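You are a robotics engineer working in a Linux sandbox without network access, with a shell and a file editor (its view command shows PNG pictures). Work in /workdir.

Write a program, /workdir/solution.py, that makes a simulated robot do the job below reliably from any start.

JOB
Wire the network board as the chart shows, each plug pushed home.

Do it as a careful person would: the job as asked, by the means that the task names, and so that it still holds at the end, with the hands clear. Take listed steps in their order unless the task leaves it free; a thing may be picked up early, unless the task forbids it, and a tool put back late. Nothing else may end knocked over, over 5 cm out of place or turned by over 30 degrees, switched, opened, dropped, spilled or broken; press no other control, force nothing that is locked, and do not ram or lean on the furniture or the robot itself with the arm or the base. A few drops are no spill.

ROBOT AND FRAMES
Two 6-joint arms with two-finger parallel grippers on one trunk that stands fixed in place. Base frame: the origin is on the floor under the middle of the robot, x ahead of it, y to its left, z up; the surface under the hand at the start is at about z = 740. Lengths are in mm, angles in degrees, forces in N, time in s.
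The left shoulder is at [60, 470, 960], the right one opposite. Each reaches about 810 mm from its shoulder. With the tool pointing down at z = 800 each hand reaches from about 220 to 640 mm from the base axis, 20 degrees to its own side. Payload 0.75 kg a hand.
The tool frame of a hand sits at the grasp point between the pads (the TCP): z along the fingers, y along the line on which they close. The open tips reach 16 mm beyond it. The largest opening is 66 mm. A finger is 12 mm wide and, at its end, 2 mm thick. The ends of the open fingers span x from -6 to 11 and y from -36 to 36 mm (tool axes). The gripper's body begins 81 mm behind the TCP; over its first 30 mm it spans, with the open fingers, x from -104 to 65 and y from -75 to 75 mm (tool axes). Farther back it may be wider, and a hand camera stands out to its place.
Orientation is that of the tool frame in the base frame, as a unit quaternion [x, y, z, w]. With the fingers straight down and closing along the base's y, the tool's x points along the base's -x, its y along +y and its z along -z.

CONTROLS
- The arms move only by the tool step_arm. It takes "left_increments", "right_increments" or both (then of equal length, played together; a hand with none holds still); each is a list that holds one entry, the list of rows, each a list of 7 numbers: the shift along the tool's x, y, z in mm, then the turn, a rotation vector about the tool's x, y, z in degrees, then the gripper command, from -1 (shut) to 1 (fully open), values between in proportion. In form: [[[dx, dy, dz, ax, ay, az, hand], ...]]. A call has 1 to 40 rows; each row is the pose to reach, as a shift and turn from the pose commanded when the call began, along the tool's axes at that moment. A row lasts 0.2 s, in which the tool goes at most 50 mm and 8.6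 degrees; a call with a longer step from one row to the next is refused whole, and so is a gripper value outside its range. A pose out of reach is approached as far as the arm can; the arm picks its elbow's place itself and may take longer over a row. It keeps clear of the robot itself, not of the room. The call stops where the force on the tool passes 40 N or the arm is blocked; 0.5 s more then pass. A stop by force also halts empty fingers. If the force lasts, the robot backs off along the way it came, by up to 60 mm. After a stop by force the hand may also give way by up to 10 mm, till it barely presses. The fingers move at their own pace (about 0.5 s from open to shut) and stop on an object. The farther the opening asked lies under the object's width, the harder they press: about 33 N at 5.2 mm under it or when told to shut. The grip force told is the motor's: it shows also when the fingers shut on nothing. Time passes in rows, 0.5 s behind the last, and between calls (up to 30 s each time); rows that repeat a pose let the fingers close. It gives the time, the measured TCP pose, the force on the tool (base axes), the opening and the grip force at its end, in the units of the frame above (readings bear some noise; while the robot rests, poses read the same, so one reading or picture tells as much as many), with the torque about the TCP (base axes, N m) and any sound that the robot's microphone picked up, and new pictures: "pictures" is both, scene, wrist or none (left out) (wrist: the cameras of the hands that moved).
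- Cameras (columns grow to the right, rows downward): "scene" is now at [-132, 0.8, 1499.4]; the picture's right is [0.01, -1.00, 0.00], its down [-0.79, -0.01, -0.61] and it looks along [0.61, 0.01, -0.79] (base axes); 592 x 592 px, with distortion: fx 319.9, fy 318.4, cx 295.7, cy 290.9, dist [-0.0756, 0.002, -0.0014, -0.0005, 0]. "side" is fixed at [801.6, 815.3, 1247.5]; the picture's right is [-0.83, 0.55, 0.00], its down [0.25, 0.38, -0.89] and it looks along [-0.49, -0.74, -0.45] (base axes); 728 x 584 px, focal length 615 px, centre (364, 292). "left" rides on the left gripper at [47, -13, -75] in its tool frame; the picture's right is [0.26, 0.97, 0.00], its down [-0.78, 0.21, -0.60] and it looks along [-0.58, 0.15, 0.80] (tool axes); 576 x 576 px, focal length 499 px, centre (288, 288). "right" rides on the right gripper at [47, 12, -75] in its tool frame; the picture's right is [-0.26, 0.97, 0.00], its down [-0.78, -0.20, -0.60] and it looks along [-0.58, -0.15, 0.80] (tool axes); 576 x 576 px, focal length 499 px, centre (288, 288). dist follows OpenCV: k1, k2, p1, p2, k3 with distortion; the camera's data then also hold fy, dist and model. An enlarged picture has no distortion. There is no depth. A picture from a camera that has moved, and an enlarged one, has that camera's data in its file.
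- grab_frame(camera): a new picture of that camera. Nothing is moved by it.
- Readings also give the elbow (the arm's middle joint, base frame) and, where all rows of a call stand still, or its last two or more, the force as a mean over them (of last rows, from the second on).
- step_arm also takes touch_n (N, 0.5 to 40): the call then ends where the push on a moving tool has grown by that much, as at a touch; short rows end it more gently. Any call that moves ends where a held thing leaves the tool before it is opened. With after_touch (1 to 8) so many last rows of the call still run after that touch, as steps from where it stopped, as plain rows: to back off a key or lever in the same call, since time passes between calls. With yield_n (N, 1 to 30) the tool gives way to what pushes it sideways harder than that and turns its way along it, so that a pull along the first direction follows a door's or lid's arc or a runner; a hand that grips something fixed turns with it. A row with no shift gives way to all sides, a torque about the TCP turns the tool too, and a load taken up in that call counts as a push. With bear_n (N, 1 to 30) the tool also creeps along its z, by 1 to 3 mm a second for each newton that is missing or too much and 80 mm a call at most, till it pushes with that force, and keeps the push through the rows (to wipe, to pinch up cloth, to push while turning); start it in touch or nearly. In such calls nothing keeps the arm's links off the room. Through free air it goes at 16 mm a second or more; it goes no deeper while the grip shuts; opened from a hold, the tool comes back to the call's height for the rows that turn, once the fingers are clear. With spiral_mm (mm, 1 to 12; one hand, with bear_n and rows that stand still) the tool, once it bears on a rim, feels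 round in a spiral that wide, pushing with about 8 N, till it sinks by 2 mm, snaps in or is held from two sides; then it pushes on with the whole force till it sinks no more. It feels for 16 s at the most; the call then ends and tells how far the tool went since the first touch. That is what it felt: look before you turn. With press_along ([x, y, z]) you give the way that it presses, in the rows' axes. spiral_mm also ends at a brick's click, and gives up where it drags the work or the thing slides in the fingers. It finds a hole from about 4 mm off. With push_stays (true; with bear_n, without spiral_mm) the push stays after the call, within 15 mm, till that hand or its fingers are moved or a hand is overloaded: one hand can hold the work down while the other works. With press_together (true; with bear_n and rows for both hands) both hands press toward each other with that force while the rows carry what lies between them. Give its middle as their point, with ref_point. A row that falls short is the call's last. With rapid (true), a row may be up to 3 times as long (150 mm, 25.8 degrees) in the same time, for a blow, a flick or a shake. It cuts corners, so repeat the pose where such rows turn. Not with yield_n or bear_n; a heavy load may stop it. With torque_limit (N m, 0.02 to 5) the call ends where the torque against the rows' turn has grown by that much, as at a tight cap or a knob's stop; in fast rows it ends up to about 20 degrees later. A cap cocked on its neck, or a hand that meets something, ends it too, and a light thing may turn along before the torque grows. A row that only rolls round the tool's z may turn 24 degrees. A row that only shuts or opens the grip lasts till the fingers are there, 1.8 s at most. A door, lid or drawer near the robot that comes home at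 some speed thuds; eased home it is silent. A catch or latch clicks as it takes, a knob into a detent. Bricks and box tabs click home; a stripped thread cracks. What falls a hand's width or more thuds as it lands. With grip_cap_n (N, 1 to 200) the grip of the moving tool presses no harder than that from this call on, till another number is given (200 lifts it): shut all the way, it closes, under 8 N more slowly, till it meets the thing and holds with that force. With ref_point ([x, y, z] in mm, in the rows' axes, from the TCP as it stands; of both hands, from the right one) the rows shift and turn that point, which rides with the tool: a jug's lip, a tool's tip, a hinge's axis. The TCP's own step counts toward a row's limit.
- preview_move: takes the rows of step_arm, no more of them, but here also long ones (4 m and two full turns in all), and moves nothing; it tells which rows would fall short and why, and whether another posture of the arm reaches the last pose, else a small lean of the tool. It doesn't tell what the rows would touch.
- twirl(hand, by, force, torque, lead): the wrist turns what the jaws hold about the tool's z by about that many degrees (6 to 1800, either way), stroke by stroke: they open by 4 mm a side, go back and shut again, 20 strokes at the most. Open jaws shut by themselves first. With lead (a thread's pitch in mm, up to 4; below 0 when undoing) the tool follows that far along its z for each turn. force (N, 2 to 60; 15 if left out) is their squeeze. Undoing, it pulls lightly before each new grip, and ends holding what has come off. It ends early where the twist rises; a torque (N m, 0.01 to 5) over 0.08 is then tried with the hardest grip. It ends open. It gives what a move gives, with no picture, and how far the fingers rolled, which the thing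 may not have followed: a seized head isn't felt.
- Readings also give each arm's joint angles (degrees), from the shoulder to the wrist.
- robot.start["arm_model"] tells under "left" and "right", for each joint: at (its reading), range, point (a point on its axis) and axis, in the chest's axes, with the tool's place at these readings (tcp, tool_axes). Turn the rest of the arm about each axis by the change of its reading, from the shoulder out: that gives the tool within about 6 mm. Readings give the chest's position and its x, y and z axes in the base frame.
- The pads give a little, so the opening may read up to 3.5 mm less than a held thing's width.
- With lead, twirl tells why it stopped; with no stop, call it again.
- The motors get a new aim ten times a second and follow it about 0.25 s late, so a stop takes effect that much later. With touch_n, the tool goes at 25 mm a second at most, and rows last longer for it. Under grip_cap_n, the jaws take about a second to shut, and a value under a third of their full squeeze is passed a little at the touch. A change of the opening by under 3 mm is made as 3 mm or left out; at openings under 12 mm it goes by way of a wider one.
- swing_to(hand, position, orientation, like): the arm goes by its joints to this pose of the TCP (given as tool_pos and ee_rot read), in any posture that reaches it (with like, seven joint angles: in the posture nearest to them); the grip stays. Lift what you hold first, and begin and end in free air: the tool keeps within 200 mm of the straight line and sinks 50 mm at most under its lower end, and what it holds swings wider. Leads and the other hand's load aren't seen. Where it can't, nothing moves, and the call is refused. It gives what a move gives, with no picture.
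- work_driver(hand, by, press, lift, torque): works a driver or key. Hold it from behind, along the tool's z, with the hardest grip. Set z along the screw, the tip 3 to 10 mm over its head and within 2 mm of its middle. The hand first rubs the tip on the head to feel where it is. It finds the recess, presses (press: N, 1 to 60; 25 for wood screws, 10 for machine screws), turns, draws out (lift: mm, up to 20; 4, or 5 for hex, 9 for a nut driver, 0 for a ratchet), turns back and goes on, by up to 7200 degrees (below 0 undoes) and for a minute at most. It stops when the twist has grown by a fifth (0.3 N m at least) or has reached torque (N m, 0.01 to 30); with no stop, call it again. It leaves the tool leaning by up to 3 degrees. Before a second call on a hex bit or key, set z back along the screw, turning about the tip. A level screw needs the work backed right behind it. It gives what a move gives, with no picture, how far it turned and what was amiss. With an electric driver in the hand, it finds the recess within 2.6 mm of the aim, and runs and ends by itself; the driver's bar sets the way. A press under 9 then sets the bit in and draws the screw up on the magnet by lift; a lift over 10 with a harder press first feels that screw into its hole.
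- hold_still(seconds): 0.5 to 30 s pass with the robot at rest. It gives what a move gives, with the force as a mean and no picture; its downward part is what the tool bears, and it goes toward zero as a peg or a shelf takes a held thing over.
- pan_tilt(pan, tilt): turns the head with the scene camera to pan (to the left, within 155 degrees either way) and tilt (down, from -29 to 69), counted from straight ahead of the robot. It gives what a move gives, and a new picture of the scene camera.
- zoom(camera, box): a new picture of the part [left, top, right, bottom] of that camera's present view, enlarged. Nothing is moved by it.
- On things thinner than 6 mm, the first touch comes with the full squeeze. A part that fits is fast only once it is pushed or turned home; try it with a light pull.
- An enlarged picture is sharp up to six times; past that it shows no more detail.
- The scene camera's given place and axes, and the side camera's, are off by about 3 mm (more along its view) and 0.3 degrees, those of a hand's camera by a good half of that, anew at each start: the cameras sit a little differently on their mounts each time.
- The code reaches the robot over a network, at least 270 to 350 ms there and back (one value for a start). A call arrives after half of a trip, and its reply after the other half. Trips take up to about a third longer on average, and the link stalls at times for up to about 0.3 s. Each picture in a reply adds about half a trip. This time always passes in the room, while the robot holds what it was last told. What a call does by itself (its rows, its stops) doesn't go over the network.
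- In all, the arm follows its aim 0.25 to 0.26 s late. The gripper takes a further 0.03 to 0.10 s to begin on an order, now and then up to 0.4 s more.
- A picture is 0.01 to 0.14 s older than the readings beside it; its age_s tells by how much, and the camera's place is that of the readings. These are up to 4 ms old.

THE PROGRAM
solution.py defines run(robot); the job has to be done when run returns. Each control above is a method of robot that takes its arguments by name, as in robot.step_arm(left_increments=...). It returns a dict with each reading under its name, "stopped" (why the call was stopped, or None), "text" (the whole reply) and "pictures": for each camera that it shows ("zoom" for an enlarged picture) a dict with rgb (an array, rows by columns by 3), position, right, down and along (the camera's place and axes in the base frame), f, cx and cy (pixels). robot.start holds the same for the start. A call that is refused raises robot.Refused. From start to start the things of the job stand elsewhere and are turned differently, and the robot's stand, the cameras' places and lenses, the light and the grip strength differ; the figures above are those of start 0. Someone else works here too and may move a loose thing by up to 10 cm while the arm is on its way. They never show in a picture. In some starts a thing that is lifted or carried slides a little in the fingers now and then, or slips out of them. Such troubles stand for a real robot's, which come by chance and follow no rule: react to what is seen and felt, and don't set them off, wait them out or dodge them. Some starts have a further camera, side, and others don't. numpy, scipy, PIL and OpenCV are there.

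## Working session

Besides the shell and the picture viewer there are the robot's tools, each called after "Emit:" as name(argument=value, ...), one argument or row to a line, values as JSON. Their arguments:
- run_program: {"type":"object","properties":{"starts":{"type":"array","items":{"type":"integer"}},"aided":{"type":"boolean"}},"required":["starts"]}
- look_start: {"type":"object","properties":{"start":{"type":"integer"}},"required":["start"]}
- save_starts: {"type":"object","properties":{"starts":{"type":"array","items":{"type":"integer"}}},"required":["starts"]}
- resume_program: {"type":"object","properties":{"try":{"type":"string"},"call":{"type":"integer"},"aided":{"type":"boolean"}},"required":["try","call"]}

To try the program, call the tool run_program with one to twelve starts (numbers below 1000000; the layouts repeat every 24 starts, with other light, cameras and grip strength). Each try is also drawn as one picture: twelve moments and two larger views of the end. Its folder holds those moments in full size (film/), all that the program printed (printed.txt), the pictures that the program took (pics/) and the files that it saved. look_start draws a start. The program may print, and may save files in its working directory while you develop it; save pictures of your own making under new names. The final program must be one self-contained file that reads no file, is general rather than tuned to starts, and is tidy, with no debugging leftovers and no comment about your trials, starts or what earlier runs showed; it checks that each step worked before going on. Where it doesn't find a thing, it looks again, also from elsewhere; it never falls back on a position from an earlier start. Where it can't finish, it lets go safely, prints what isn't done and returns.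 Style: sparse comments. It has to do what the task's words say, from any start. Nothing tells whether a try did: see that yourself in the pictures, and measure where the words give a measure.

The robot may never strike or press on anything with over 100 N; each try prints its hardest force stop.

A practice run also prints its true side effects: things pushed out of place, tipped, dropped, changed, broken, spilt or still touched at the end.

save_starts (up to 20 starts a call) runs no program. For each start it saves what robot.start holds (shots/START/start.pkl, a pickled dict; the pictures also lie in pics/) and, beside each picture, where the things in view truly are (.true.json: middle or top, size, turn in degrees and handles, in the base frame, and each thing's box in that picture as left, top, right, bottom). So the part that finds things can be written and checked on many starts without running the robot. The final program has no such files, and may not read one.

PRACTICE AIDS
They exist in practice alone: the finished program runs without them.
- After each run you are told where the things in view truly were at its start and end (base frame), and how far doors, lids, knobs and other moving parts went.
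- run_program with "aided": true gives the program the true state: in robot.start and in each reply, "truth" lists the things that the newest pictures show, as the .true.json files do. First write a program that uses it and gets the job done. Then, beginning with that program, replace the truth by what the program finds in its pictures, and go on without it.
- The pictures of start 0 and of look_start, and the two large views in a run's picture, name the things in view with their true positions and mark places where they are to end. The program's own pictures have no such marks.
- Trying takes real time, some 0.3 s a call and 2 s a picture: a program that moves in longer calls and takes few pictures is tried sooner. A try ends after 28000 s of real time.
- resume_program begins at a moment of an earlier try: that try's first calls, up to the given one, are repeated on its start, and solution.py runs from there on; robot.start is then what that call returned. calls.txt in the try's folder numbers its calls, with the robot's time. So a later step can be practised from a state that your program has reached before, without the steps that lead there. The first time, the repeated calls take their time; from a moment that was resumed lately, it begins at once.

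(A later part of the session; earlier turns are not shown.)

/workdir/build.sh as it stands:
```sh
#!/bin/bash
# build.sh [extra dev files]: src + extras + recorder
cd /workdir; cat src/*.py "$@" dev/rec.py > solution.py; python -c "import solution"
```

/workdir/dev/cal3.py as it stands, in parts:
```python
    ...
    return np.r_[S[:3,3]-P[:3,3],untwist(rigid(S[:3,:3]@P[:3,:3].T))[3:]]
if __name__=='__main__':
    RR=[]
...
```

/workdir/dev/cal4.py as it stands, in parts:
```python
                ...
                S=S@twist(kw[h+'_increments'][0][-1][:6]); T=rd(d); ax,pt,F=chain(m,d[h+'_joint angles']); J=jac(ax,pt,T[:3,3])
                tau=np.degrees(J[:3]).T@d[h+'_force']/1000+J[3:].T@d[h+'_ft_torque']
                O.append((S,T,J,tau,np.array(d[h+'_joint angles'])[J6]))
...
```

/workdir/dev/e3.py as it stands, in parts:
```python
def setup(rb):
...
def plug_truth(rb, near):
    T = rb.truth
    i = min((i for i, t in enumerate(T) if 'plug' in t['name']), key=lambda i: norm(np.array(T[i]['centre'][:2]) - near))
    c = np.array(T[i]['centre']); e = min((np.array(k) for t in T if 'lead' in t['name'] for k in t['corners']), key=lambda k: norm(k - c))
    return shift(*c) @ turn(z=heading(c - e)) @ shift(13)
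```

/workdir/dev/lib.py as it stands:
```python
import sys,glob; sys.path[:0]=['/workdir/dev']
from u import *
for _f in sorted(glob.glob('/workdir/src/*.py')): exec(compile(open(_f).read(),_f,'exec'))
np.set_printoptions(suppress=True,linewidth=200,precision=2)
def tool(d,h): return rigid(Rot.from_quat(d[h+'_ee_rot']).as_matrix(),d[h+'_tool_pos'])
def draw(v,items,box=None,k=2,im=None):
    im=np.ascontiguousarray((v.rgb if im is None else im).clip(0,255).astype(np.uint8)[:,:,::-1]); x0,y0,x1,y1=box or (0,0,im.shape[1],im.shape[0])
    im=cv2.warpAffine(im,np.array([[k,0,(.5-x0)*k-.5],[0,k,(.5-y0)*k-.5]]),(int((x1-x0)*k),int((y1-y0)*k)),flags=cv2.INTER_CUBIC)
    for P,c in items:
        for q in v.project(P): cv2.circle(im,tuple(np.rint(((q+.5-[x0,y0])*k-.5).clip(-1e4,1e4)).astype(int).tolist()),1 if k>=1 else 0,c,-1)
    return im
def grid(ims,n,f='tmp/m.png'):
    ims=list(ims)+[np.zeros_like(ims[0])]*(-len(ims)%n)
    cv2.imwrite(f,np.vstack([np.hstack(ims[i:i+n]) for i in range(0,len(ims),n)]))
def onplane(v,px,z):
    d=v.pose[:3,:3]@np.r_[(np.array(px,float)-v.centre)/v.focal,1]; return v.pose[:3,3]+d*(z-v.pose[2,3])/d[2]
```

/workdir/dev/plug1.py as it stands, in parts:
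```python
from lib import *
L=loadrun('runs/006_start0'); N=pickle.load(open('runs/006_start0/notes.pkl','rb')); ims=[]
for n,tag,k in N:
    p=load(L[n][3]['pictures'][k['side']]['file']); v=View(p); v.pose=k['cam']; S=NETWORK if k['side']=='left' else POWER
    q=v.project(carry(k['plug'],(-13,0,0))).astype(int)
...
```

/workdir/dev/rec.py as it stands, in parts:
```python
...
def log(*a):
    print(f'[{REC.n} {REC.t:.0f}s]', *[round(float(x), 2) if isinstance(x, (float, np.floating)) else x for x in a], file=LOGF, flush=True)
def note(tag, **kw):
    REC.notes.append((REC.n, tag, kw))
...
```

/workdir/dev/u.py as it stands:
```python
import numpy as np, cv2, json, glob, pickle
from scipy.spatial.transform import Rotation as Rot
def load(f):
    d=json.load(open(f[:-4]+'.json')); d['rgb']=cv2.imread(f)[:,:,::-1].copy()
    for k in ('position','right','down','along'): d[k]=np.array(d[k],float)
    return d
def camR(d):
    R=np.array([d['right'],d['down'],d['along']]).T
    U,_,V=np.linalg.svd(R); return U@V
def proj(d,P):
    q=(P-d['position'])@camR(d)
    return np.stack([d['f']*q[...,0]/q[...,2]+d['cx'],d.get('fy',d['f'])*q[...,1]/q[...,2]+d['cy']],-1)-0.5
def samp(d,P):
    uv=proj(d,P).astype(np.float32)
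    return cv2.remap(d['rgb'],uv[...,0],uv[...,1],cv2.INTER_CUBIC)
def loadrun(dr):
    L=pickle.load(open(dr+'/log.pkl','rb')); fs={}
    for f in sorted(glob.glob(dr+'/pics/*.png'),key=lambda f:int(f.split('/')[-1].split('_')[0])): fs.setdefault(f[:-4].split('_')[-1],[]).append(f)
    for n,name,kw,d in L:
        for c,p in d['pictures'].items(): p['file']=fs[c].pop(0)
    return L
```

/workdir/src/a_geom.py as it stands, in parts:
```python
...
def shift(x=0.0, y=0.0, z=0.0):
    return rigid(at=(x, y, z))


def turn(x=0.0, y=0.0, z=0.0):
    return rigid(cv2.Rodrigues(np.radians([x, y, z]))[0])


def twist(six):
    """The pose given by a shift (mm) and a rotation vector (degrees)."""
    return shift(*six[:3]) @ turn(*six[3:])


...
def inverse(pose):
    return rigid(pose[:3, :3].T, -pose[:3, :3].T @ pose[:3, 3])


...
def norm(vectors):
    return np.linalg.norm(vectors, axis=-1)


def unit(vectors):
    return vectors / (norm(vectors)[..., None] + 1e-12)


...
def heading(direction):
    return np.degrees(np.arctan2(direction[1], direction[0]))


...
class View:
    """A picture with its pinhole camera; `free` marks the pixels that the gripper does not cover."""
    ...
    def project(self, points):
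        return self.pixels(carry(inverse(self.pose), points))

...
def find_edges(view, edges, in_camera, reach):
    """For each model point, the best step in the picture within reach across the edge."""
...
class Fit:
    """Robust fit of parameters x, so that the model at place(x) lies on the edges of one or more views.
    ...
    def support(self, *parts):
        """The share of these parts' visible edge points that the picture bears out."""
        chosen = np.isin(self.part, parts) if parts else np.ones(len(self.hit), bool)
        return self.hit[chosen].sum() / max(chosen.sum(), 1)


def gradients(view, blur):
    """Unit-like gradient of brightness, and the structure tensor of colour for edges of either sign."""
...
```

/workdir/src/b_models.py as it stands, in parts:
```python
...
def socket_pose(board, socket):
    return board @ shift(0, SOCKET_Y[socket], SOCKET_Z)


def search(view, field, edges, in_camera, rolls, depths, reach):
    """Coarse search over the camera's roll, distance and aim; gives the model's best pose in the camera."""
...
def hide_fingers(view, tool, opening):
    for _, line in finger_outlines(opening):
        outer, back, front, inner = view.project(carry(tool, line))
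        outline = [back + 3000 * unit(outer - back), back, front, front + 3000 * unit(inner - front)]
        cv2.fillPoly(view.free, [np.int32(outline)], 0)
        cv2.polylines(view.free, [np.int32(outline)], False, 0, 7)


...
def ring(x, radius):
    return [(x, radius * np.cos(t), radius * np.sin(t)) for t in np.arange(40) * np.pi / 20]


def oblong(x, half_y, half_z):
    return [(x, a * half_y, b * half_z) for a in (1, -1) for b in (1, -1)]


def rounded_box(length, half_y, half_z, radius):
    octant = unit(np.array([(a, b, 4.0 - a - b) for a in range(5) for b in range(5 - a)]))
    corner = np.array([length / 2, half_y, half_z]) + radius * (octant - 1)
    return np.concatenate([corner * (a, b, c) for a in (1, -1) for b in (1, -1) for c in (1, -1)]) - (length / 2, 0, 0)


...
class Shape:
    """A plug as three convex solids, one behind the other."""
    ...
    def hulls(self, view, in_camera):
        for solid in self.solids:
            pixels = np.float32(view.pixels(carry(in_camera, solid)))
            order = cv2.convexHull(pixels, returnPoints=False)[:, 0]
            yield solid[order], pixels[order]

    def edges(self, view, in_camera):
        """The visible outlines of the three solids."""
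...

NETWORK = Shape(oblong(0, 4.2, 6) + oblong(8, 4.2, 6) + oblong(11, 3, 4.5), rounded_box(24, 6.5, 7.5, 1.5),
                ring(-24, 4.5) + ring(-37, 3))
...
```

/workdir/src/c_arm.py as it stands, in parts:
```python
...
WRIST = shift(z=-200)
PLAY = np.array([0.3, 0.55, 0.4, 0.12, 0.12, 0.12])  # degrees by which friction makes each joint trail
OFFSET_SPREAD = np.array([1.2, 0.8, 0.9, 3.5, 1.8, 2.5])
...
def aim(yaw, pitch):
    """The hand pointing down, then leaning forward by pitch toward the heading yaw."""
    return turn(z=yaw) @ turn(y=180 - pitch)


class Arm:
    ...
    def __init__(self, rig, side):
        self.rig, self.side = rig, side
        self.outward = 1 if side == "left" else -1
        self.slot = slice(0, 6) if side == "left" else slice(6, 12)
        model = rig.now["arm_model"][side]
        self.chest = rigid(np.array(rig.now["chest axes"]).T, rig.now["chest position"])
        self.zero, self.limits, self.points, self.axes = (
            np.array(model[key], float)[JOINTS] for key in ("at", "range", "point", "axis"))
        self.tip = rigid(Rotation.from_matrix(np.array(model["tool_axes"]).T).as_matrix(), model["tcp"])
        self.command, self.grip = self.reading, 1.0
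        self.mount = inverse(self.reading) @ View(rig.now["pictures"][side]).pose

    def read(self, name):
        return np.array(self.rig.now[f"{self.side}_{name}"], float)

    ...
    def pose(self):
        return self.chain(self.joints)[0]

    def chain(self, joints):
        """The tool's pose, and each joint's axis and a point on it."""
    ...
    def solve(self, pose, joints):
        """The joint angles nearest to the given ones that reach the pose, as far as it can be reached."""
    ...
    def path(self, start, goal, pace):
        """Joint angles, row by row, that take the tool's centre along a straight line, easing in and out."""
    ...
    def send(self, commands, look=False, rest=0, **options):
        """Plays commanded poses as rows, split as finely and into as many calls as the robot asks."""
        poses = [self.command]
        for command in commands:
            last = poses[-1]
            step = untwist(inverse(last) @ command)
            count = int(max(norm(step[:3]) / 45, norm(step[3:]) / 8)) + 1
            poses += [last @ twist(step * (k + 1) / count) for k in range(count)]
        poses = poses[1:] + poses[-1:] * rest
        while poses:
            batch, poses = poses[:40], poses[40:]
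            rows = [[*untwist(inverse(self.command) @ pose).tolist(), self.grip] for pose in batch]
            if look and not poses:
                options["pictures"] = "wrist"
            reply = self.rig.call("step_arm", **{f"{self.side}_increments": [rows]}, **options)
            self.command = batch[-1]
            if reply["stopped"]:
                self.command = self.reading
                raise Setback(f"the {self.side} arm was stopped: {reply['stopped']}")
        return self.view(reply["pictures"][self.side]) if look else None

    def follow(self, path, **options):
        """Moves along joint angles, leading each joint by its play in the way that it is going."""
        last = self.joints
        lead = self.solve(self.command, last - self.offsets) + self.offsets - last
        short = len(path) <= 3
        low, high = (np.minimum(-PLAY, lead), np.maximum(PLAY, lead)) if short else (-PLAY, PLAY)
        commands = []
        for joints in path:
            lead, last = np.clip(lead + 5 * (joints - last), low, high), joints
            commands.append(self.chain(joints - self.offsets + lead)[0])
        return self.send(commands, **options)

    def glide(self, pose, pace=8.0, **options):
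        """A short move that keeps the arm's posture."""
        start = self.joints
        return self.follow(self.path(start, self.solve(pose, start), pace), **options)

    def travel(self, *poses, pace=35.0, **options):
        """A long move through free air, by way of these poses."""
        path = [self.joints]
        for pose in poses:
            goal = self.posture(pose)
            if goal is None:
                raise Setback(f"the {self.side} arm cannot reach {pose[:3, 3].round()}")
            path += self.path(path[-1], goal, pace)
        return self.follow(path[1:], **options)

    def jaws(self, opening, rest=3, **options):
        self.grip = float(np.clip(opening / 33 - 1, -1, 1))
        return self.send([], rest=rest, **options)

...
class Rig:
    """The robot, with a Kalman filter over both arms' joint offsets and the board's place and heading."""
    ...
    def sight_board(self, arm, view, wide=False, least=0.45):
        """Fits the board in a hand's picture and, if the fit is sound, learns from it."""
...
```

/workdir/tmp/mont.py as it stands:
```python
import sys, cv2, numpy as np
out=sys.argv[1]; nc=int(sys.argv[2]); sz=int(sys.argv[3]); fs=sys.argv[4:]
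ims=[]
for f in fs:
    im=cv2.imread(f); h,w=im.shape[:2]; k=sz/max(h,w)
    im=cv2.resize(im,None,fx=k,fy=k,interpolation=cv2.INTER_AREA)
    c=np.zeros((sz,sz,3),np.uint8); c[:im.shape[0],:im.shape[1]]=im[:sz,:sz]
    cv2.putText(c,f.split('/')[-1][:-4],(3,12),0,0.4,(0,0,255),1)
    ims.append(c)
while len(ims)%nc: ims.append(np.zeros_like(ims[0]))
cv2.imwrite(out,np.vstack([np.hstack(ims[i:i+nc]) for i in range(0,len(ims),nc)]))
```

View /workdir/tmp/m.png

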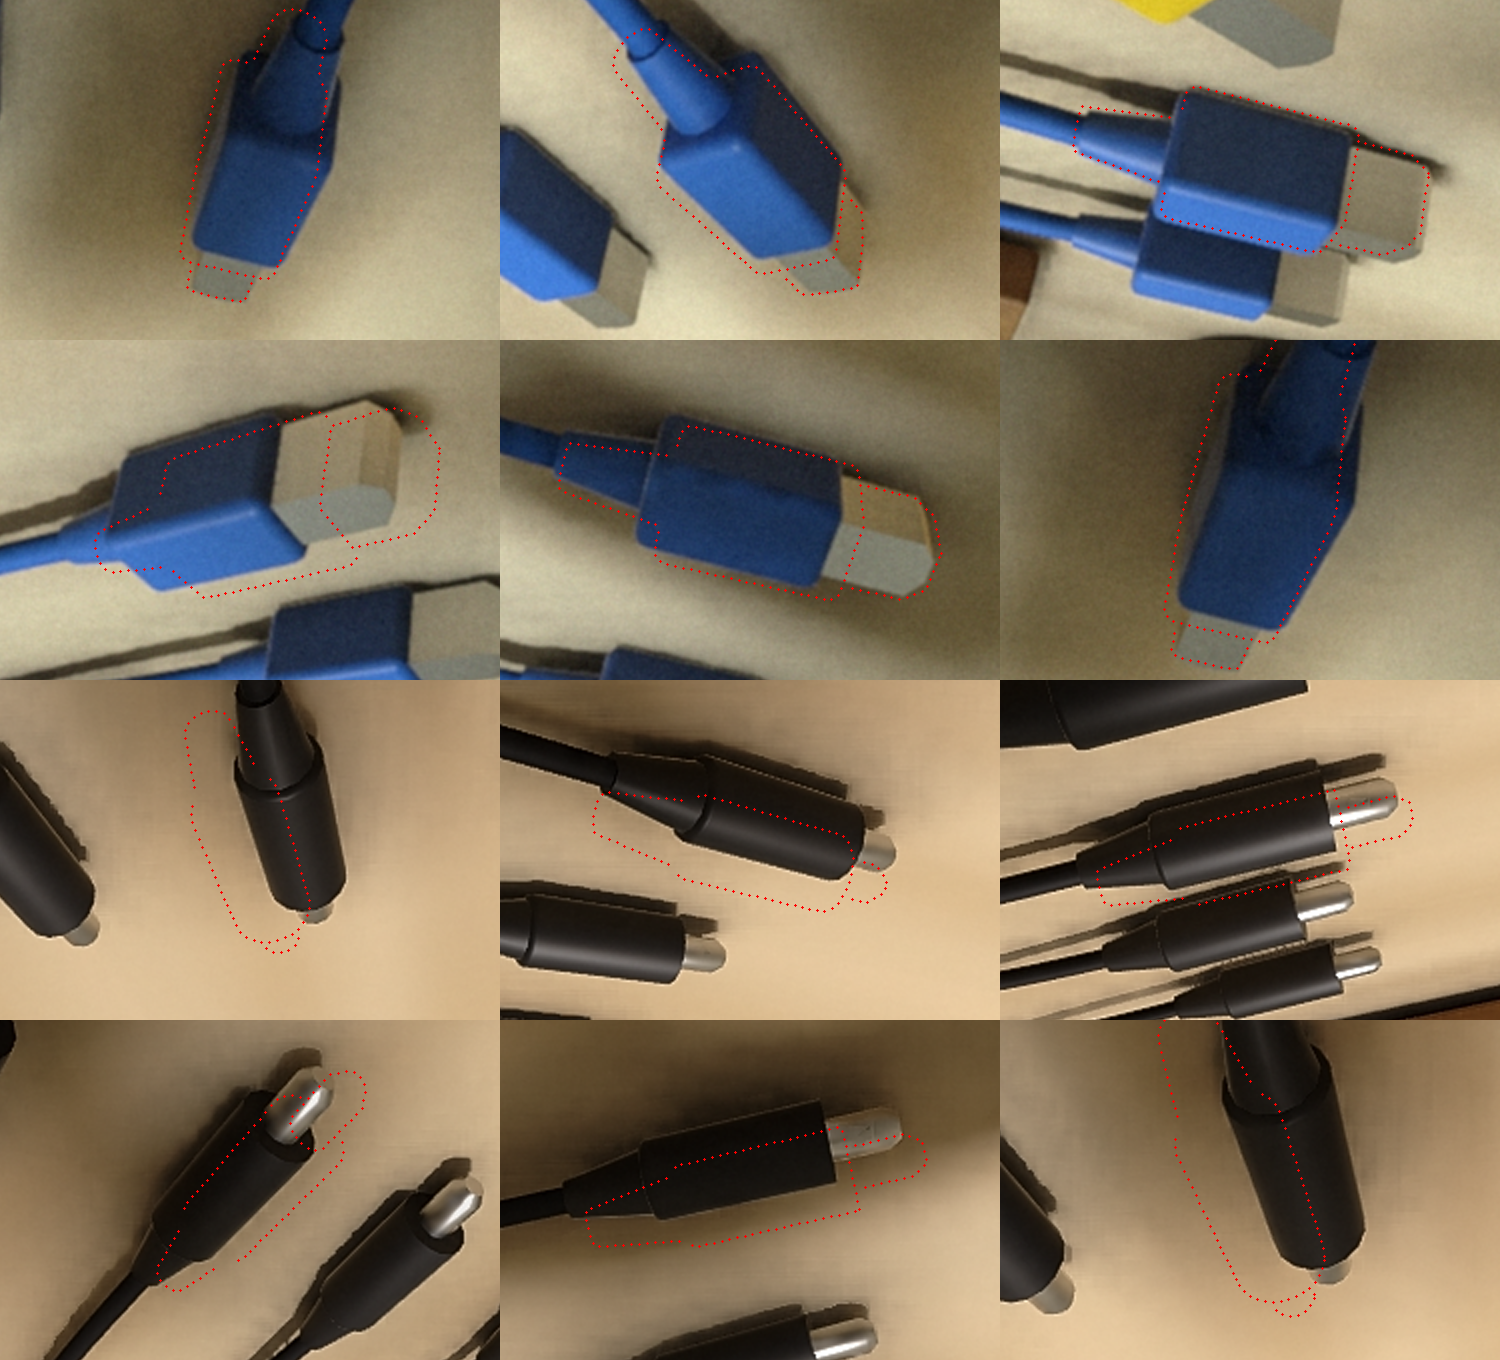

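```bash
cd /workdir && cat > dev/plug2.py <<'E'
from lib import *
L=loadrun('runs/006_start0'); N=pickle.load(open('runs/006_start0/notes.pkl','rb')); ims=[]
def net(p): return Shape(oblong(0,p[0],p[1])+oblong(p[2]-p[3],p[0],p[1])+oblong(p[2],p[0]-p[4],p[1]-p[4]),rounded_box(p[5],p[6],p[7],p[8]),ring(-p[5],p[9])+ring(-p[10],p[11]))
def pw(p): return Shape(ring(0,p[0])+ring(p[1]-p[2],p[0])+ring(p[1],p[3]),ring(0,p[4])+ring(-p[5],p[4]),ring(-p[5],p[6])+ring(-p[7],p[8]))
for side,mk,p,tot in (('left',net,[4.2,6,13,3,1.3,22,6.5,7.5,1.5,4.5,35,2.8],(2,10,48)),('right',pw,[2.75,9.5,2,1.5,5.5,24,4.5,35,2.5],(1,7,45))):
    p=np.array(p,float); S=mk(p); V=[]
    for n,tag,k in N:
        if k['side']!=side: continue
        q=load(L[n][3]['pictures'][side]['file']); v=View(q); v.pose=k['cam']; v.raw=q['rgb']; hide_fingers(v,k['tool'],66)
        C=inverse(v.pose)@k['plug']@shift(-2); C=search(v,gradients(v,2),S.edges(v,C),C,(-4,0,4),(-3,0,3),50); V.append([v,v.pose@C])
    for it in range(4):
        S=mk(p); M=[]
        for e in V:
            v,P=e; f=Fit([v],S.edges,lambda x:P@twist(x),[5,5,5,1,1,3],None,(8,6,4,3) if it<2 else (3,2)); e[1]=f.pose
            E=S.edges(v,inverse(v.pose)@f.pose); at,nn,fd,sh=find_edges(v,E,inverse(v.pose)@f.pose,6 if it<2 else 3); M.append((at[fd&sh],E.part[fd&sh]))
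        def sd(poly,pts):
            a=poly.astype(float); d=unit(np.roll(a,-1,0)-a); return ((pts[:,None]-a)*np.c_[d[:,1],-d[:,0]]).sum(2).max(1)
        def res(x):
            S=mk(x[:len(p)]); o=[[30*(x[tot[0]]+x[tot[1]]-tot[2])],(x[:len(p)]-p)*.3,x[len(p):]*np.tile([.1,.1,.1,1,.5,.3],len(V))]
            for i,((v,P),(at,part)) in enumerate(zip(V,M)):
                for j,(c,px) in enumerate(S.hulls(v,inverse(v.pose)@P@twist(x[len(p)+6*i:][:6]))): o.append(sd(px,at[part==j]))
            return np.concatenate(o)
        x0=np.r_[p,np.zeros(6*len(V))]
        r=least_squares(res,x0,jac=lambda x:(lambda r0:np.stack([(res(x+.01*e)-r0)/.01 for e in np.eye(len(x))],1))(res(x)),loss='cauchy',f_scale=.7,max_nfev=25); p=r.x[:len(p)]
        for i,e in enumerate(V): e[1]=e[1]@twist(r.x[len(p)+6*i:][:6])
    print(side,p,np.median(abs(r.fun)))
    for v,P in V: print(P[:3,3],Rot.from_matrix(P[:3,:3]).as_euler('ZYX',degrees=True))
E
python dev/plug2.py
cat > dev/lag.py <<'E'
from lib import *
class Fake:
    def __init__(s,L):
        s.start=dict(L[0][3]); s.start['pictures']={c:load(p['file']) for c,p in L[0][3]['pictures'].items()}
def replay(dr):
    L=loadrun(dr); rig=Rig(Fake(L))
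    for n,name,kw,d in L[1:]:
        if 'time_s' not in d: continue
        q0={a.side:a.joints for a in rig.arms}; rig.now=d
        for a in rig.arms:
            if a.side+'_increments' in kw:
                a.command=a.command@twist(kw[a.side+'_increments'][0][-1][:6]); q=a.joints; c=a.solve(a.command,q); T,ax,pt=a.chain(q)
                tau=np.cross(ax,T[:3,3]-pt)@a.read('force')/1000+ax@a.read('ft_torque')
                yield n,a,q0[a.side],q,c,tau
if __name__=='__main__':
    for n,a,q0,q,c,tau in replay(sys.argv[1]):
        if int(sys.argv[2])<=n<=int(sys.argv[3]): print(n,a.side[0],' | '.join('%5.2f>%5.2f'%(c[j]-q0[j],c[j]-q[j]) if abs(c[j]-q0[j])<9 else '    *>%5.2f'%(c[j]-q[j]) for j in range(6)),tau.round(1))
E
python dev/lag.py runs/006_start0 17 60
```

```text
left [ 3.95  6.54 12.35  1.94  0.8  24.04  6.56  7.84  2.07  4.33 35.65  2.82] 0.2011121656271595
[431.97 422.43 744.44] [95.88 -1.37 -0.13]
[434.21 422.95 744.05] [98.35 -1.92 -0.07]
[431.86 420.59 747.95] [98.65 -0.07 -1.29]
[430.53 416.61 747.15] [96.97  0.37  0.86]
[433.8  419.45 745.25] [97.39 -1.65 -2.55]
[432.3  421.41 745.41] [95.88 -1.25 -0.3 ]
right [ 2.7   9.36  1.76  1.62  5.39 23.24  4.42 35.64  2.39] 0.16836612260780548
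[ 357.07 -137.22  743.05] [89.28  1.25  4.14]
[ 356.56 -138.16  744.76] [87.43  1.82  1.66]
[ 340.53 -136.46  751.58] [90.83 -1.36  2.2 ]
[ 361.63 -138.35  741.95] [88.87  1.2   3.72]
[ 360.46 -137.03  741.31] [88.75  0.87  1.83]
[ 357.51 -136.85  743.27] [89.05  1.52  4.64]
17 l     *>-0.10 |  5.60> 0.61 |     *> 0.49 |     *>-0.53 |     *>-0.62 |     *> 0.29 [ 0.2 -0.8 -0.6  0.2 -0.   0.1]
18 l     *> 0.29 |     *> 0.02 |     *> 0.39 |     *>-0.46 |     *>-0.30 |     *> 0.63 [-0.7 -0.2  0.7 -0.2  0.7 -0. ]
19 l  0.33> 0.28 | -1.07>-0.98 |  1.01> 0.54 | -0.81>-0.24 | -0.48>-0.10 |  1.13> 0.39 [ 0.4  0.2 -1.6 -0.1 -1.1 -0. ]
20 l  0.16> 0.23 | -1.42>-1.23 |  0.67> 0.78 |  0.34>-0.36 |  0.32>-0.01 | -0.36> 0.21 [ 0.5  0.5 -1.5 -0.1 -1.3  0.1]
21 l  0.35> 0.30 | -1.49>-1.08 |  1.02> 0.54 | -0.84>-0.18 | -0.25>-0.18 |  0.53> 0.20 [ 0.2  0.6 -1.4 -0.2 -1.2 -0. ]
22 l  0.28> 0.24 | -0.18>-0.22 | -0.64> 0.29 |  0.30>-0.29 | -0.24>-0.44 |  0.14> 0.22 [-0.6  0.7  1.6  0.2  0.8  0. ]
23 l -0.59>-0.42 | -0.13>-0.19 |  1.30> 0.75 | -0.84>-0.58 | -0.87>-0.48 | -0.03>-0.06 [ 0.  -0.2 -0.6 -0.  -0.2  0.1]
24 l -0.54>-0.25 | -0.46>-0.38 |  1.10> 0.79 | -0.87>-0.45 | -0.53>-0.28 | -0.19> 0.23 [ 0.3 -0.7 -1.2 -0.  -0.6  0.1]
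25 l  0.47> 0.17 | -0.16>-0.14 |  0.84> 0.54 |  0.24> 0.06 |  0.33> 0.15 |  0.59> 0.38 [-0.3 -0.3 -0.5 -0.4 -0.2 -0.1]
26 l -0.42>-0.34 |  0.20> 0.11 | -0.66> 0.29 | -0.18>-0.34 |  0.17>-0.43 |  0.53> 0.43 [-0.2  0.4  1.4  0.2  0.7 -0. ]
27 l  0.63> 0.34 | -0.72>-0.67 |  0.79> 0.76 | -0.10>-0.21 | -0.51>-0.12 |  0.49> 0.38 [ 0.3 -0.2 -1.1 -0.2 -0.6 -0.1]
28 l  0.37> 0.26 | -0.79>-0.82 |  1.12> 0.92 | -0.29>-0.26 |  0.43>-0.10 |  0.14> 0.03 [ 0.  -0.1 -1.4 -0.3 -1.   0.1]
29 l -0.17>-0.16 | -0.97>-0.93 |  1.09> 0.89 | -0.30>-0.34 | -0.34>-0.29 | -0.26>-0.11 [ 0.1  0.  -1.  -0.1 -0.7  0.1]
30 l -0.37>-0.38 | -1.04>-1.06 |  0.62> 0.64 | -0.43>-0.40 | -0.45>-0.54 | -0.08> 0.07 [-0.3  1.1  0.9  0.2  0.   0. ]
31 l -0.75>-0.46 |  1.13> 0.17 | -1.06>-0.01 | -0.60>-0.40 | -0.96>-0.35 |  0.11> 0.19 [-0.4 -0.2  1.2  0.1  1.   0. ]
32 l -0.54>-0.48 | -0.92>-0.98 |  0.78> 0.60 | -0.35>-0.28 |  0.32> 0.04 |  0.29> 0.11 [ 0.4  0.5 -1.2 -0.1 -1.1 -0. ]
33 l -0.50>-0.30 | -1.41>-0.97 |  0.81> 0.50 |  0.18>-0.13 | -0.20>-0.08 | -0.20>-0.20 [ 0.7  0.3 -1.5 -0.  -1.1  0. ]
34 l  0.48> 0.47 | -0.92>-0.96 | -0.12>-0.01 | -0.36>-0.43 |  0.17>-0.18 | -0.29> 0.15 [-0.6  0.9  0.6  0.  -0.1  0.1]
35 l -0.69> 0.06 |     *>-0.27 |     *> 0.05 |     *>-0.14 | -2.31> 0.20 |     *>-0.37 [ 0.5 -0.1 -1.3  0.2 -0.7  0. ]
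36 r     *> 0.26 |     *> 0.68 |     *>-0.81 |     *>-0.78 |     *>-0.07 |     *> 0.20 [ 0.3 -0.   1.4 -0.2  0.7  0. ]
37 r -0.01> 0.01 |  8.20> 0.67 |  0.73> 0.11 |     *>-1.16 | -5.29> 0.02 |     *> 0.86 [ 0.  -0.5 -0.2  0.   0.  -0. ]
38 r     *>-0.53 | -7.76> 0.53 |     *> 0.19 |     *> 1.58 |     *>-0.08 |     *>-2.01 [ 0.1 -1.  -0.5 -0.  -0.2 -0. ]
39 r  0.39> 0.22 |  4.53> 0.55 | -0.44>-0.63 |     *>21.48 | -4.80>-0.10 |     *>-21.38 [-0.1 -0.6  1.2 -0.   0.4 -0. ]
40 r     *> 0.38 |  4.37> 0.57 | -7.92> 0.55 |     *> 0.11 |     *> 0.02 |     *> 0.04 [ 0.4 -0.9 -0.9 -0.2 -0.2 -0. ]
41 r  0.66> 0.17 |  5.02> 0.71 | -0.44>-0.54 | -5.76> 0.52 | -0.89>-0.39 |  7.88>-0.44 [-0.4 -0.9  0.6  0.2  0.6  0. ]
42 r -5.46>-0.34 |     *> 0.85 |     *>-0.03 |     *>-0.06 |     *> 0.03 | -7.54> 0.08 [-0.2 -0.5  0.3 -0.   0.5 -0. ]
43 r     *>-0.24 | -7.53> 0.49 |     *> 0.44 |     *>-0.26 |     *>-0.21 |     *> 0.00 [ 0.  -0.6  0.2  0.1  0.4  0. ]
44 r     *>-0.27 | -1.98> 0.65 |     *>-0.07 |     *>-1.42 |     *>-0.18 |     *> 0.59 [ 0.2 -1.1 -0.1  0.1  0.4  0. ]
45 r -0.37>-0.35 |  0.76> 0.47 | -0.72>-0.60 | -2.95>-1.69 | -0.26>-0.00 |  1.30> 1.27 [ 0.7 -0.1  1.5 -0.1  0.9  0. ]
46 r -0.40>-0.41 | -0.63>-0.62 | -0.81>-0.73 | -1.98>-1.40 |  0.31> 0.17 |  1.97> 1.30 [ 0.6  1.6  1.1 -0.2  0.2 -0. ]
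47 r -0.46>-0.44 | -0.79>-0.70 | -0.86>-0.59 |  0.32>-1.25 |  0.22>-0.07 |  1.33> 1.38 [0.3 0.8 0.2 0.  0.  0. ]
48 r -0.48>-0.31 | -0.79>-0.72 |  0.25> 0.23 | -2.52>-1.17 | -0.36>-0.42 |  1.44> 1.02 [-0.1  1.5 -0.1 -0.  -0.5 -0. ]
49 r  0.68> 0.31 | -0.01> 0.05 | -0.56>-0.59 | -1.25>-1.06 | -0.76>-0.34 |  1.09> 0.99 [-0.1  1.1  1.5 -0.3  0.2  0. ]
50 r  0.33> 0.19 |  0.74> 0.70 | -0.78>-0.54 | -0.44>-0.41 |  0.13>-0.08 |  0.79> 0.36 [ 0.4  0.2  1.6 -0.2  0.6  0. ]
51 r -0.42>-0.41 |  0.86> 0.64 | -0.22>-0.15 |  0.27>-0.71 | -0.25>-0.11 | -0.59> 0.45 [ 0.7 -0.6  0.2  0.   0.5  0. ]
52 r -0.52>-0.52 |  0.30> 0.29 |  0.53> 0.21 | -1.53>-1.22 | -0.07>-0.06 |  1.01> 1.22 [ 0.  -0.1 -0.9  0.2 -0.3  0. ]
53 r -1.01>-0.60 | -1.13>-0.57 |  0.65> 0.21 | -1.95>-0.94 |  0.35> 0.04 |  1.88> 0.52 [-0.2 -0.  -1.9  0.3 -0.7 -0. ]
54 r -0.69>-0.45 | -0.59>-0.53 | -0.61>-0.59 |  0.39>-0.94 | -0.19>-0.24 | -0.81> 0.78 [-0.1  1.1  0.7 -0.1 -0.   0. ]
55 r  0.46> 0.24 | -0.27>-0.31 | -0.78>-0.49 | -1.99>-1.01 | -0.36>-0.23 |  1.66> 0.78 [-0.6  1.3  1.3 -0.3 -0.1  0. ]
56 r -0.15>-0.17 | -0.26>-0.21 |  0.11> 0.12 | -1.08>-1.02 | -0.13>-0.18 |  0.78> 0.77 [ 0.   0.5  0.1 -0.1 -0.1 -0.1]
57 r -0.53>-0.47 |  1.42> 0.63 | -1.02>-0.60 | -0.71>-1.07 | -0.19>-0.30 | -0.35> 0.66 [ 0.7  0.   1.6 -0.2  0.9  0. ]
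58 r -0.65>-0.46 |  0.71> 0.56 | -0.81>-0.65 | -1.39>-1.70 | -0.41>-0.20 |  1.48> 1.58 [ 0.8 -0.4  1.2 -0.   0.9  0. ]
59 r -0.37>-0.32 |  0.16> 0.13 | -0.71>-0.57 | -2.34>-1.67 |  0.22>-0.07 |  2.50> 1.60 [ 0.6  1.   2.1 -0.4  0.7 -0.1]
60 r  0.09> 0.09 | -0.45>-0.49 | -0.08> 0.11 | -1.49>-0.88 | -0.31>-0.42 |  1.61> 0.58 [ 0.2  0.8  0.4 -0.   0.1  0. ]
```

```bash
cd /workdir && python - <<'E'
import re
s=open('src/b_models.py').read()
i=s.index('NETWORK = Shape(')
s=s[:i]+'''NETWORK = Shape(oblong(0, 4, 6.1) + oblong(10, 4, 6.1) + oblong(12, 3.2, 5.2), rounded_box(24, 6.5, 7.5, 1.6),
                ring(-24, 4.3) + ring(-36, 2.8))
POWER = Shape(ring(0, 2.75) + ring(7.7, 2.75) + ring(9.5, 1.65), ring(0, 5.45) + ring(-23.4, 5.45),
              ring(-23.4, 4.45) + ring(-35.8, 2.4))
'''
open('src/b_models.py','w').write(s)
s=open('src/c_arm.py').read()
i=s.index('        last = self.joints\n        lead'); j=s.index('    def glide')
s=s[:i]+'''        last = self.joints
        bias = self.solve(self.command, last - self.offsets) + self.offsets - last - self.lead
        commands = []
        for row, joints in enumerate(path):
            self.lead, last = np.clip(self.lead + 5 * (joints - last), -PLAY, PLAY), joints
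            kept = 1 - (row + 1) / len(path) if afresh else 1
            commands.append(self.chain(joints - self.offsets + self.lead + kept * bias)[0])
        return self.send(commands, **options)

'''+s[j:]
s=s.replace('def follow(self, path, **options)','def follow(self, path, afresh=False, **options)').replace('self.follow(path[1:], **options)','self.follow(path[1:], afresh=True, **options)')
s=s.replace('self.command, self.grip = self.reading, 1.0','self.command, self.lead, self.grip = self.reading, np.zeros(6), 1.0').replace('[0.3, 0.55, 0.4, 0.12, 0.12, 0.12]','[0.28, 0.5, 0.3, 0.1, 0.1, 0.08]')
open('src/c_arm.py','w').write(s)
E
cat >> dev/e3.py <<'E'
def hold_of(S, pitch):
    p = np.radians(pitch); zg = 16.1 - (S.height / 2 - 0.7 - 5.5 * np.sin(p)) / np.cos(p)
    return shift(-S.body / 2 - 1) @ aim(0, pitch) @ shift(-3, 0, -zg)
def ypr(P): return np.r_[P[:3, 3], Rotation.from_matrix(P[:3, :3]).as_euler('ZYX', degrees=True)]
def fit_plug(v, S, P, reach, spread):
    C = inverse(v.pose) @ P; R = v.pose @ search(v, gradients(v, 2), S.edges(v, C), C, (0,), (-3, 0, 3), reach)
    return Fit([v], S.edges, lambda x: P @ twist(x), spread, np.r_[(inverse(P) @ R)[:3, 3], 0, 0, 0], (8, 6, 4, 3, 2))
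def level(P): return shift(*P[:3, 3]) @ turn(z=heading(P[:3, 0]))
def sidezoom(rb, p, half=40):
    if 'side' not in rb.start['pictures']: return
    q = View(rb.start['pictures']['side']).project(np.array(p))
    rb.zoom(camera='side', box=[int(q[0] - half), int(q[1] - half), int(q[0] + half), int(q[1] + half)])
def settle(arm, G, tol, n):
    o = []
    for k in range(n):
        arm.glide(G, pace=5); o.append(arm.pose[:3, 3] - G[:3, 3])
        if norm(o[-1]) < tol: break
    log('settle', *o)
def pick(rig, arm, S, P, pitch=30):
    H = hold_of(S, pitch); arm.grip = 0.05
    v = arm.travel(P @ shift(-20, 0, 80) @ H, P @ shift(-20, 0, 35) @ H, look=True, rest=1)
    f = fit_plug(v, S, P, 45, [6, 6, 4, 1.5, 1.5, 8]); P = level(f.pose); log('plug', f.support(), ypr(f.pose))
    v = arm.glide(P @ shift(-4, 0, 15) @ H, look=True, rest=1)
    f = fit_plug(v, S, P, 10, [3, 3, 3, 1.5, 1.5, 4]); P = level(f.pose); log('plug', f.support(), ypr(f.pose))
    settle(arm, P @ H, 1.0, 3)
    arm.jaws(0, 4, look=True); log('shut', arm.read('opening'), arm.read('gripper_force'), arm.read('force'), ypr(inverse(P) @ arm.pose @ inverse(H)))
    held = inverse(arm.pose) @ P
    v = arm.glide(P @ shift(0, 0, 45) @ H, pace=12, afresh=True, look=True, rest=1)
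    f = fit_plug(v, S, arm.pose @ held, 15, [3, 3, 3, 1, 5, 2]); held = inverse(arm.pose) @ f.pose; log('held', f.support(), ypr(H @ held))
    return held
def approach(rig, arm, S, held, k, off=(0, 0)):
    at = lambda d, z=0: socket_pose(rig.board, k) @ shift(-S.nose - d, off[0], off[1] + z) @ inverse(held)
    arm.travel(shift(z=25) @ arm.pose, at(60, 45), pace=25)
    for d, z in ((35, 30), (10, 0)):
        v = arm.glide(at(d, z), look=True, rest=1)
        f = fit_plug(v, S, arm.pose @ held, 6, [1, 1, 1, 1, 2, 1]); log('held', f.support(), f.x)
        if d > 20: held = inverse(arm.pose) @ f.pose
        for c, px in S.hulls(v, inverse(v.pose) @ f.pose): cv2.fillPoly(v.free, [np.int32(px)], 0); cv2.polylines(v.free, [np.int32(px)], True, 0, 5)
        b = inverse(socket_pose(rig.board, k)) @ arm.pose @ held
        f = rig.sight_board(arm, v); log('board', f.support(), f.support(k), ypr(b), ypr(inverse(socket_pose(rig.board, k)) @ arm.pose @ held), arm.joints)
        note('ins', cam=arm.pose @ arm.mount, plug=arm.pose @ held, board=rig.board, side=arm.side)
    settle(arm, at(5), 1.0, 3); settle(arm, at(2), 0.7, 4)
    return held
def push(rb, rig, arm, S, held, k, n=14):
    So = socket_pose(rig.board, k); q = arm.joints; P0 = arm.pose; c0 = arm.solve(arm.command, q - arm.offsets)
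    for i in range(1, n + 1):
        dq = arm.solve(shift(*(So[:3, 0] * 3 * i)) @ P0, q) - q
        arm.send([arm.chain(c0 + dq + np.clip(arm.lead + 5 * dq, -PLAY, PLAY) - arm.lead)[0]], rest=2, look=i in (3, n))
        log('push', i, ypr(inverse(So) @ arm.pose @ held), arm.read('mean force'), arm.read('ft_torque'), arm.solve(arm.command, q - arm.offsets) + arm.offsets - arm.joints)
        if norm(arm.read('mean force')) > 30: break
    sidezoom(rb, So[:3, 3])
    arm.glide(arm.pose, afresh=True, rest=1); arm.jaws(30, look=True)
    arm.glide(So @ shift(-15, 0, 35) @ inverse(held), afresh=True, look=True, rest=1)
    sidezoom(rb, So[:3, 3])
E
cat > dev/e3m.py <<'E'
def main(rb):
    P = {'left': plug_truth(rb, (435, 409)), 'right': plug_truth(rb, (363, -148))}
    rig = setup(rb)
    for arm, S, k in ((rig.left, NETWORK, 1), (rig.right, POWER, 8)):
        held = pick(rig, arm, S, P[arm.side])
        held = approach(rig, arm, S, held, k)
        sidezoom(rb, socket_pose(rig.board, k)[:3, 3])
        push(rb, rig, arm, S, held, k)
        arm.travel(shift(-30, 0, 60) @ arm.pose, shift(300, 400 * arm.outward, 1000) @ aim(0, 20))
    rb.zoom(camera='scene', box=[120, 200, 470, 380])
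E
./build.sh dev/e3.py dev/e3m.py
```

```text
(no output)
```

Emit:
run_program(
  starts=[0],
  aided=true,
)

```text
start 0: the program ran to its end; ended at 191 s after 79 calls; force stops 0; side effects: none; picture: runs/007_start0/film.png
truly, at the start (base frame, mm): network board middle [573.0, 51.0, 815.0], turned -91.0 degrees; blue network lead middle [466.0, 281.0, 751.0]; network plug middle [435.0, 409.0, 747.0], turned 36.0 degrees; network plug middle [475.0, 414.0, 747.0], turned 30.0 degrees; yellow network lead middle [318.0, 265.0, 753.0]; network plug middle [348.0, 394.0, 747.0], turned 10.0 degrees; network plug middle [386.0, 380.0, 747.0], turned 1.0 degrees; green network lead middle [291.0, 258.0, 746.0]; network plug middle [242.0, 380.0, 748.0], turned 46.0 degrees; network plug middle [281.0, 391.0, 747.0], turned 49.0 degrees; black power lead middle [337.0, -278.0, 743.0]; power plug middle [323.0, -148.0, 745.0], turned 0.0 degrees; power plug middle [363.0, -148.0, 745.0], turned 0.0 degrees; black power lead middle [227.0, -236.0, 742.0]; power plug middle [229.0, -105.0, 745.0], turned -7.0 degrees; power plug middle [269.0, -110.0, 745.0], turned -7.0 degrees
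truly, at the end (base frame, mm): network board middle [587.0, 50.0, 815.0], turned -93.0 degrees; blue network lead middle [430.0, 276.0, 744.0]; network plug middle [511.0, 363.0, 749.0], turned -48.0 degrees; network plug middle [470.0, 407.0, 750.0], turned -12.0 degrees; yellow network lead middle [318.0, 265.0, 753.0]; network plug middle [348.0, 394.0, 747.0], turned 10.0 degrees; network plug middle [386.0, 380.0, 747.0], turned 1.0 degrees; green network lead middle [291.0, 258.0, 746.0]; network plug middle [242.0, 380.0, 748.0], turned 46.0 degrees; network plug middle [281.0, 391.0, 747.0], turned 49.0 degrees; black power lead middle [393.0, -176.0, 749.0]; power plug middle [300.0, -116.0, 746.0], turned 4.0 degrees; power plug middle [494.0, -48.0, 773.0], turned -88.0 degrees; black power lead middle [227.0, -236.0, 742.0]; power plug middle [229.0, -105.0, 745.0], turned -7.0 degrees; power plug middle [269.0, -110.0, 746.0], turned -7.0 degrees
```

```bash
cd /workdir && tail -n +9 runs/007_start0/log.txt | sed 's/  */ /g'; ls runs/007_start0/pics/*.png | xargs -n1 basename | tr '\n' ' '
```

```text
[9 57s] plug 0.76 [432.15 421.89 744.77 96.4 -0.46 -0.05]
[10 59s] plug 0.67 [431.88 421.72 745.18 96.23 -0.69 0.4 ]
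[13 64s] settle [0.5 0.58 1.32] [0.51 0.67 1.32] [0.61 0.48 1.22]
[14 65s] shut 11.8 32.6 [-4.6 2.7 8.1] [-0.44 -1.04 1.37 0.06 -0.52 -0. ]
[15 68s] held 0.77 [ 0.78 0.33 -0.77 -0.88 -2.18 0.01]
[17 76s] held 0.69 [ 0.17 0.05 -0.04 -0.2 -0.36 0.11]
[17 76s] board 1.0 0.0 [-46.25 1.71 31.74 -0.05 -0.31 0.01] [-46.27 2.37 31.39 0.05 -0.27 0.13] [ 29.97 17.7 123.77 -44.72 19.62 69.79]
[18 78s] held 0.78 [-0.19 -0.13 0.23 0.02 -0.14 -0.09]
[18 78s] board 0.86 0.94 [-23.18 -1.28 -1.5 0. -0.23 -0.01] [-23.02 -1.21 -1.41 0.01 -0.24 -0.01] [ 28.59 25.56 119.09 -51.07 16.74 75.38]
[21 82s] settle [ 0.18 1.17 -0.48] [-0.31 0.89 -0.67] [ 0.15 -0.44 -0.28]
[25 86s] settle [-0.32 -0.9 1.22] [ 1.06 -1.51 1.41] [ 0.18 2.09 -1.38] [-0.52 -0.59 -0.58]
[27 88s] push 1 [-12.13 -1.4 0.26 -0.28 0.21 0.19] [-3.87 1.84 1.1 ] [-0.03 -0.04 -0.03] [-0.32 0.24 -0.02 -1.15 -0.34 1.11]
[28 90s] push 2 [-10.15 -1.9 -1.08 -0.39 0.32 0.21] [-4.98 1.75 1.5 ] [-0.02 0. -0.04] [-0.42 0.12 -0.13 -0.94 -0.23 0.89]
[29 91s] push 3 [-9.88 -2.26 -1.83 -0.36 0.54 0.32] [-9.29 1.94 3.54] [-0.09 -0.04 -0.03] [-0.66 0.23 -0.47 -0.84 -0.35 0.56]
[30 93s] push 4 [-9.99 -2.49 -4.19 -0.41 1.13 0.56] [-14.59 2.89 5.37] [-0.08 -0.03 -0.03] [-0.86 0.11 -0.63 -1.57 -0.65 1.18]
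[31 94s] push 5 [-9.86 -2.82 -5.29 -0.46 1.49 0.8 ] [-18.36 3.54 7.16] [-0.11 -0.02 -0.04] [-1.12 0.16 -0.88 -1.76 -0.95 1.25]
[32 96s] push 6 [-9.5 -3.51 -6.46 -0.46 1.74 0.8 ] [-20.67 4. 7.82] [-0.08 -0.07 0.02] [-1.32 0.22 -1.2 -1.76 -0.93 1.01]
[33 97s] push 7 [-9.24 -3.48 -6.81 -0.62 1.96 1.07] [-23.15 5.03 8.51] [-0.1 -0.09 0.08] [-1.53 0.41 -1.58 -1.61 -1.13 0.92]
[34 98s] push 8 [-6.55 -4.6 -8.45 -0.76 2.07 0.98] [-20.28 4.07 5.98] [-0.08 -0.01 -0.03] [-1.59 0.16 -1.52 -1.67 -0.95 0.96]
[35 100s] push 9 [-2.54 -4.43 -8.85 -0.73 2.07 1.1 ] [-19.17 3.45 4.69] [-0.03 0.01 0.01] [-1.55 -0.01 -1.28 -1.59 -1.1 0.97]
[36 101s] push 10 [-0.88 -4.29 -9.12 -0.72 2.32 1.09] [-20.87 4.45 4.87] [-0.09 0.09 -0.06] [-1.55 0.09 -1.42 -2.07 -1.19 1.41]
[37 103s] push 11 [ 5.84 -4.28 -6.81 -0.67 1.83 0.86] [-14.49 2.9 3.05] [-0.06 0.1 0.01] [-1.31 0.13 -1.05 -1.94 -1.04 1.42]
[38 104s] push 12 [ 9.8 -4.51 -6.36 -0.81 1.61 0.78] [-14.81 2.77 3.12] [-0.05 0.08 -0.04] [-1.25 0.14 -1.05 -1.61 -0.8 1.25]
[39 106s] push 13 [12.39 -4.94 -6.49 -0.69 1.71 0.76] [-14.89 3.05 3.58] [-0.09 0.02 0.01] [-1.32 0.13 -1.01 -1.8 -0.94 1.27]
[40 107s] push 14 [15.1 -5.51 -7.2 -0.69 1.71 0.76] [-15.1 2.99 3.32] [-0.08 0.02 -0.04] [-1.4 0.04 -1.02 -1.55 -0.9 0.94]
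[47 128s] plug 0.94 [ 357.84 -135.95 742.34 89.14 0.89 0.02]
[48 131s] plug 0.92 [ 357.94 -135.98 742.43 89.2 0.73 -0.02]
[49 133s] settle [0.05 0.15 0.33]
[50 135s] shut 9.7 33.2 [-5.1 -4.2 4.2] [2.48 2.72 0.21 0.29 0.08 0.1 ]
[51 138s] held 0.88 [-2.5 0.02 0.54 0.2 1.34 -0.18]
[54 152s] held 0.81 [-0.3 0.05 0.1 -0.05 -0.15 0.1 ]
[54 152s] board 0.09 0.0 [-46.26 2.01 30.57 0.24 -0.09 0.58] [-46.26 2.01 30.57 0.24 -0.09 0.58] [ 56.78 42.49 78.65 -36.52 46.55 80.67]
[55 155s] held 0.88 [ 0.18 -0.03 -0.07 -0.05 0.1 -0.04]
[55 155s] board 0.06 0.04 [-18.3 0.2 -0.68 -0.03 0.02 0.1 ] [-18.3 0.2 -0.68 -0.03 0.02 0.1 ] [ 54.16 48.66 73.26 -36.59 45.15 78.79]
[57 157s] settle [-1.34 -0.81 -0.18] [ 0.65 -0.42 0.09]
[61 161s] settle [-0.35 1.17 0.57] [0.5 2.47 0.66] [-0.61 -2. -2.48] [ 0.24 -1.96 -2. ]
[63 163s] push 1 [-8.26 -0.22 1.77 0.08 -0.06 -0.01] [-4.96 -5.79 1.47] [-0.02 -0.07 -0.05] [-0.34 0.37 -0.2 -0.4 -0.11 0.08]
[64 165s] push 2 [-5.77 -1.16 1.56 0.08 -0.05 -0. ] [-5.66 -6.73 1.56] [-0.02 -0.02 -0.04] [-0.32 0.55 -0.61 -0.28 0.1 -0.09]
[65 166s] push 3 [-2.81 -1.85 1.23 0.2 0.06 -0.02] [-5.57 -6.87 1.81] [ 0.04 -0.06 -0.04] [-0.24 0.63 -0.8 -0.41 0.24 0.14]
[66 168s] push 4 [-0.73 -1.19 0.71 0.2 0.07 -0.01] [-5.99 -6.88 1.8 ] [ 0.05 -0.03 0.03] [-0.36 0.58 -0.82 -0.37 0.24 -0.02]
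[67 169s] push 5 [-0.37 0.71 -0.38 0.25 0.44 0.1 ] [-7.47 -7.44 2.27] [ 0.05 -0.02 -0.01] [-0.57 0.49 -0.71 -0.89 0.13 0.14]
[68 171s] push 6 [ 1.11 2.03 -0.7 0.58 0.45 0.02] [-8.56 -8.03 2.25] [ 0.03 -0.04 0. ] [-0.76 0.49 -0.78 -0.86 0.19 0.26]
[69 172s] push 7 [ 1.69 3.04 -0.97 0.54 0.72 -0.2 ] [-11.66 -10.01 3.66] [ 0.03 -0.06 -0.03] [-1.01 0.43 -0.6 -1.14 -0.32 0.36]
[70 174s] push 8 [ 2.12 3.49 -0.8 0.46 0.84 -0.52] [-15.84 -12.58 6.82] [ 0.02 0.06 -0.06] [-1.3 0.47 -0.6 -1.12 -0.84 0.21]
[71 175s] push 9 [ 2.02 3.59 -0.9 0.46 0.84 -0.53] [-18.98 -14.93 8.97] [ 0. -0.05 -0.15] [-1.57 0.83 -1.34 -0.86 -0.66 -0.36]
[72 176s] push 10 [ 2.1 3.85 -1.07 0.37 1.1 -0.85] [-21.96 -17.97 10.29] [-0.05 -0.04 -0.12] [-1.83 0.89 -1.4 -1.01 -1.18 -0.39]
[79 190s] real 282.5 cpu 6.27
000_left.png 000_right.png 000_scene.png 000_side.png 001_right.png 002_right.png 004_right.png 008_left.png 009_left.png 011_left.png 015_left.png 017_left.png 022_left.png 023_left.png 027_left.png 028_left.png 038_zoom.png 042_left.png 055_left.png 057_zoom.png 059_left.png 060_left.png 062_zoom.png 064_right.png 066_right.png 068_right.png 069_right.png 074_right.png 075_right.png 083_zoom.png 087_right.png 096_zoom.png 098_right.png 099_right.png 101_zoom.png 103_zoom.png 
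```

```bash
cd /workdir/runs/007_start0/pics && python ../../../tmp/mont.py /workdir/tmp/m.png 4 440 022_left.png 028_left.png 038_zoom.png 042_left.png 057_zoom.png 068_right.png 074_right.png 075_right.png 083_zoom.png 099_right.png 101_zoom.png 103_zoom.png
```

```text
(no output)
```

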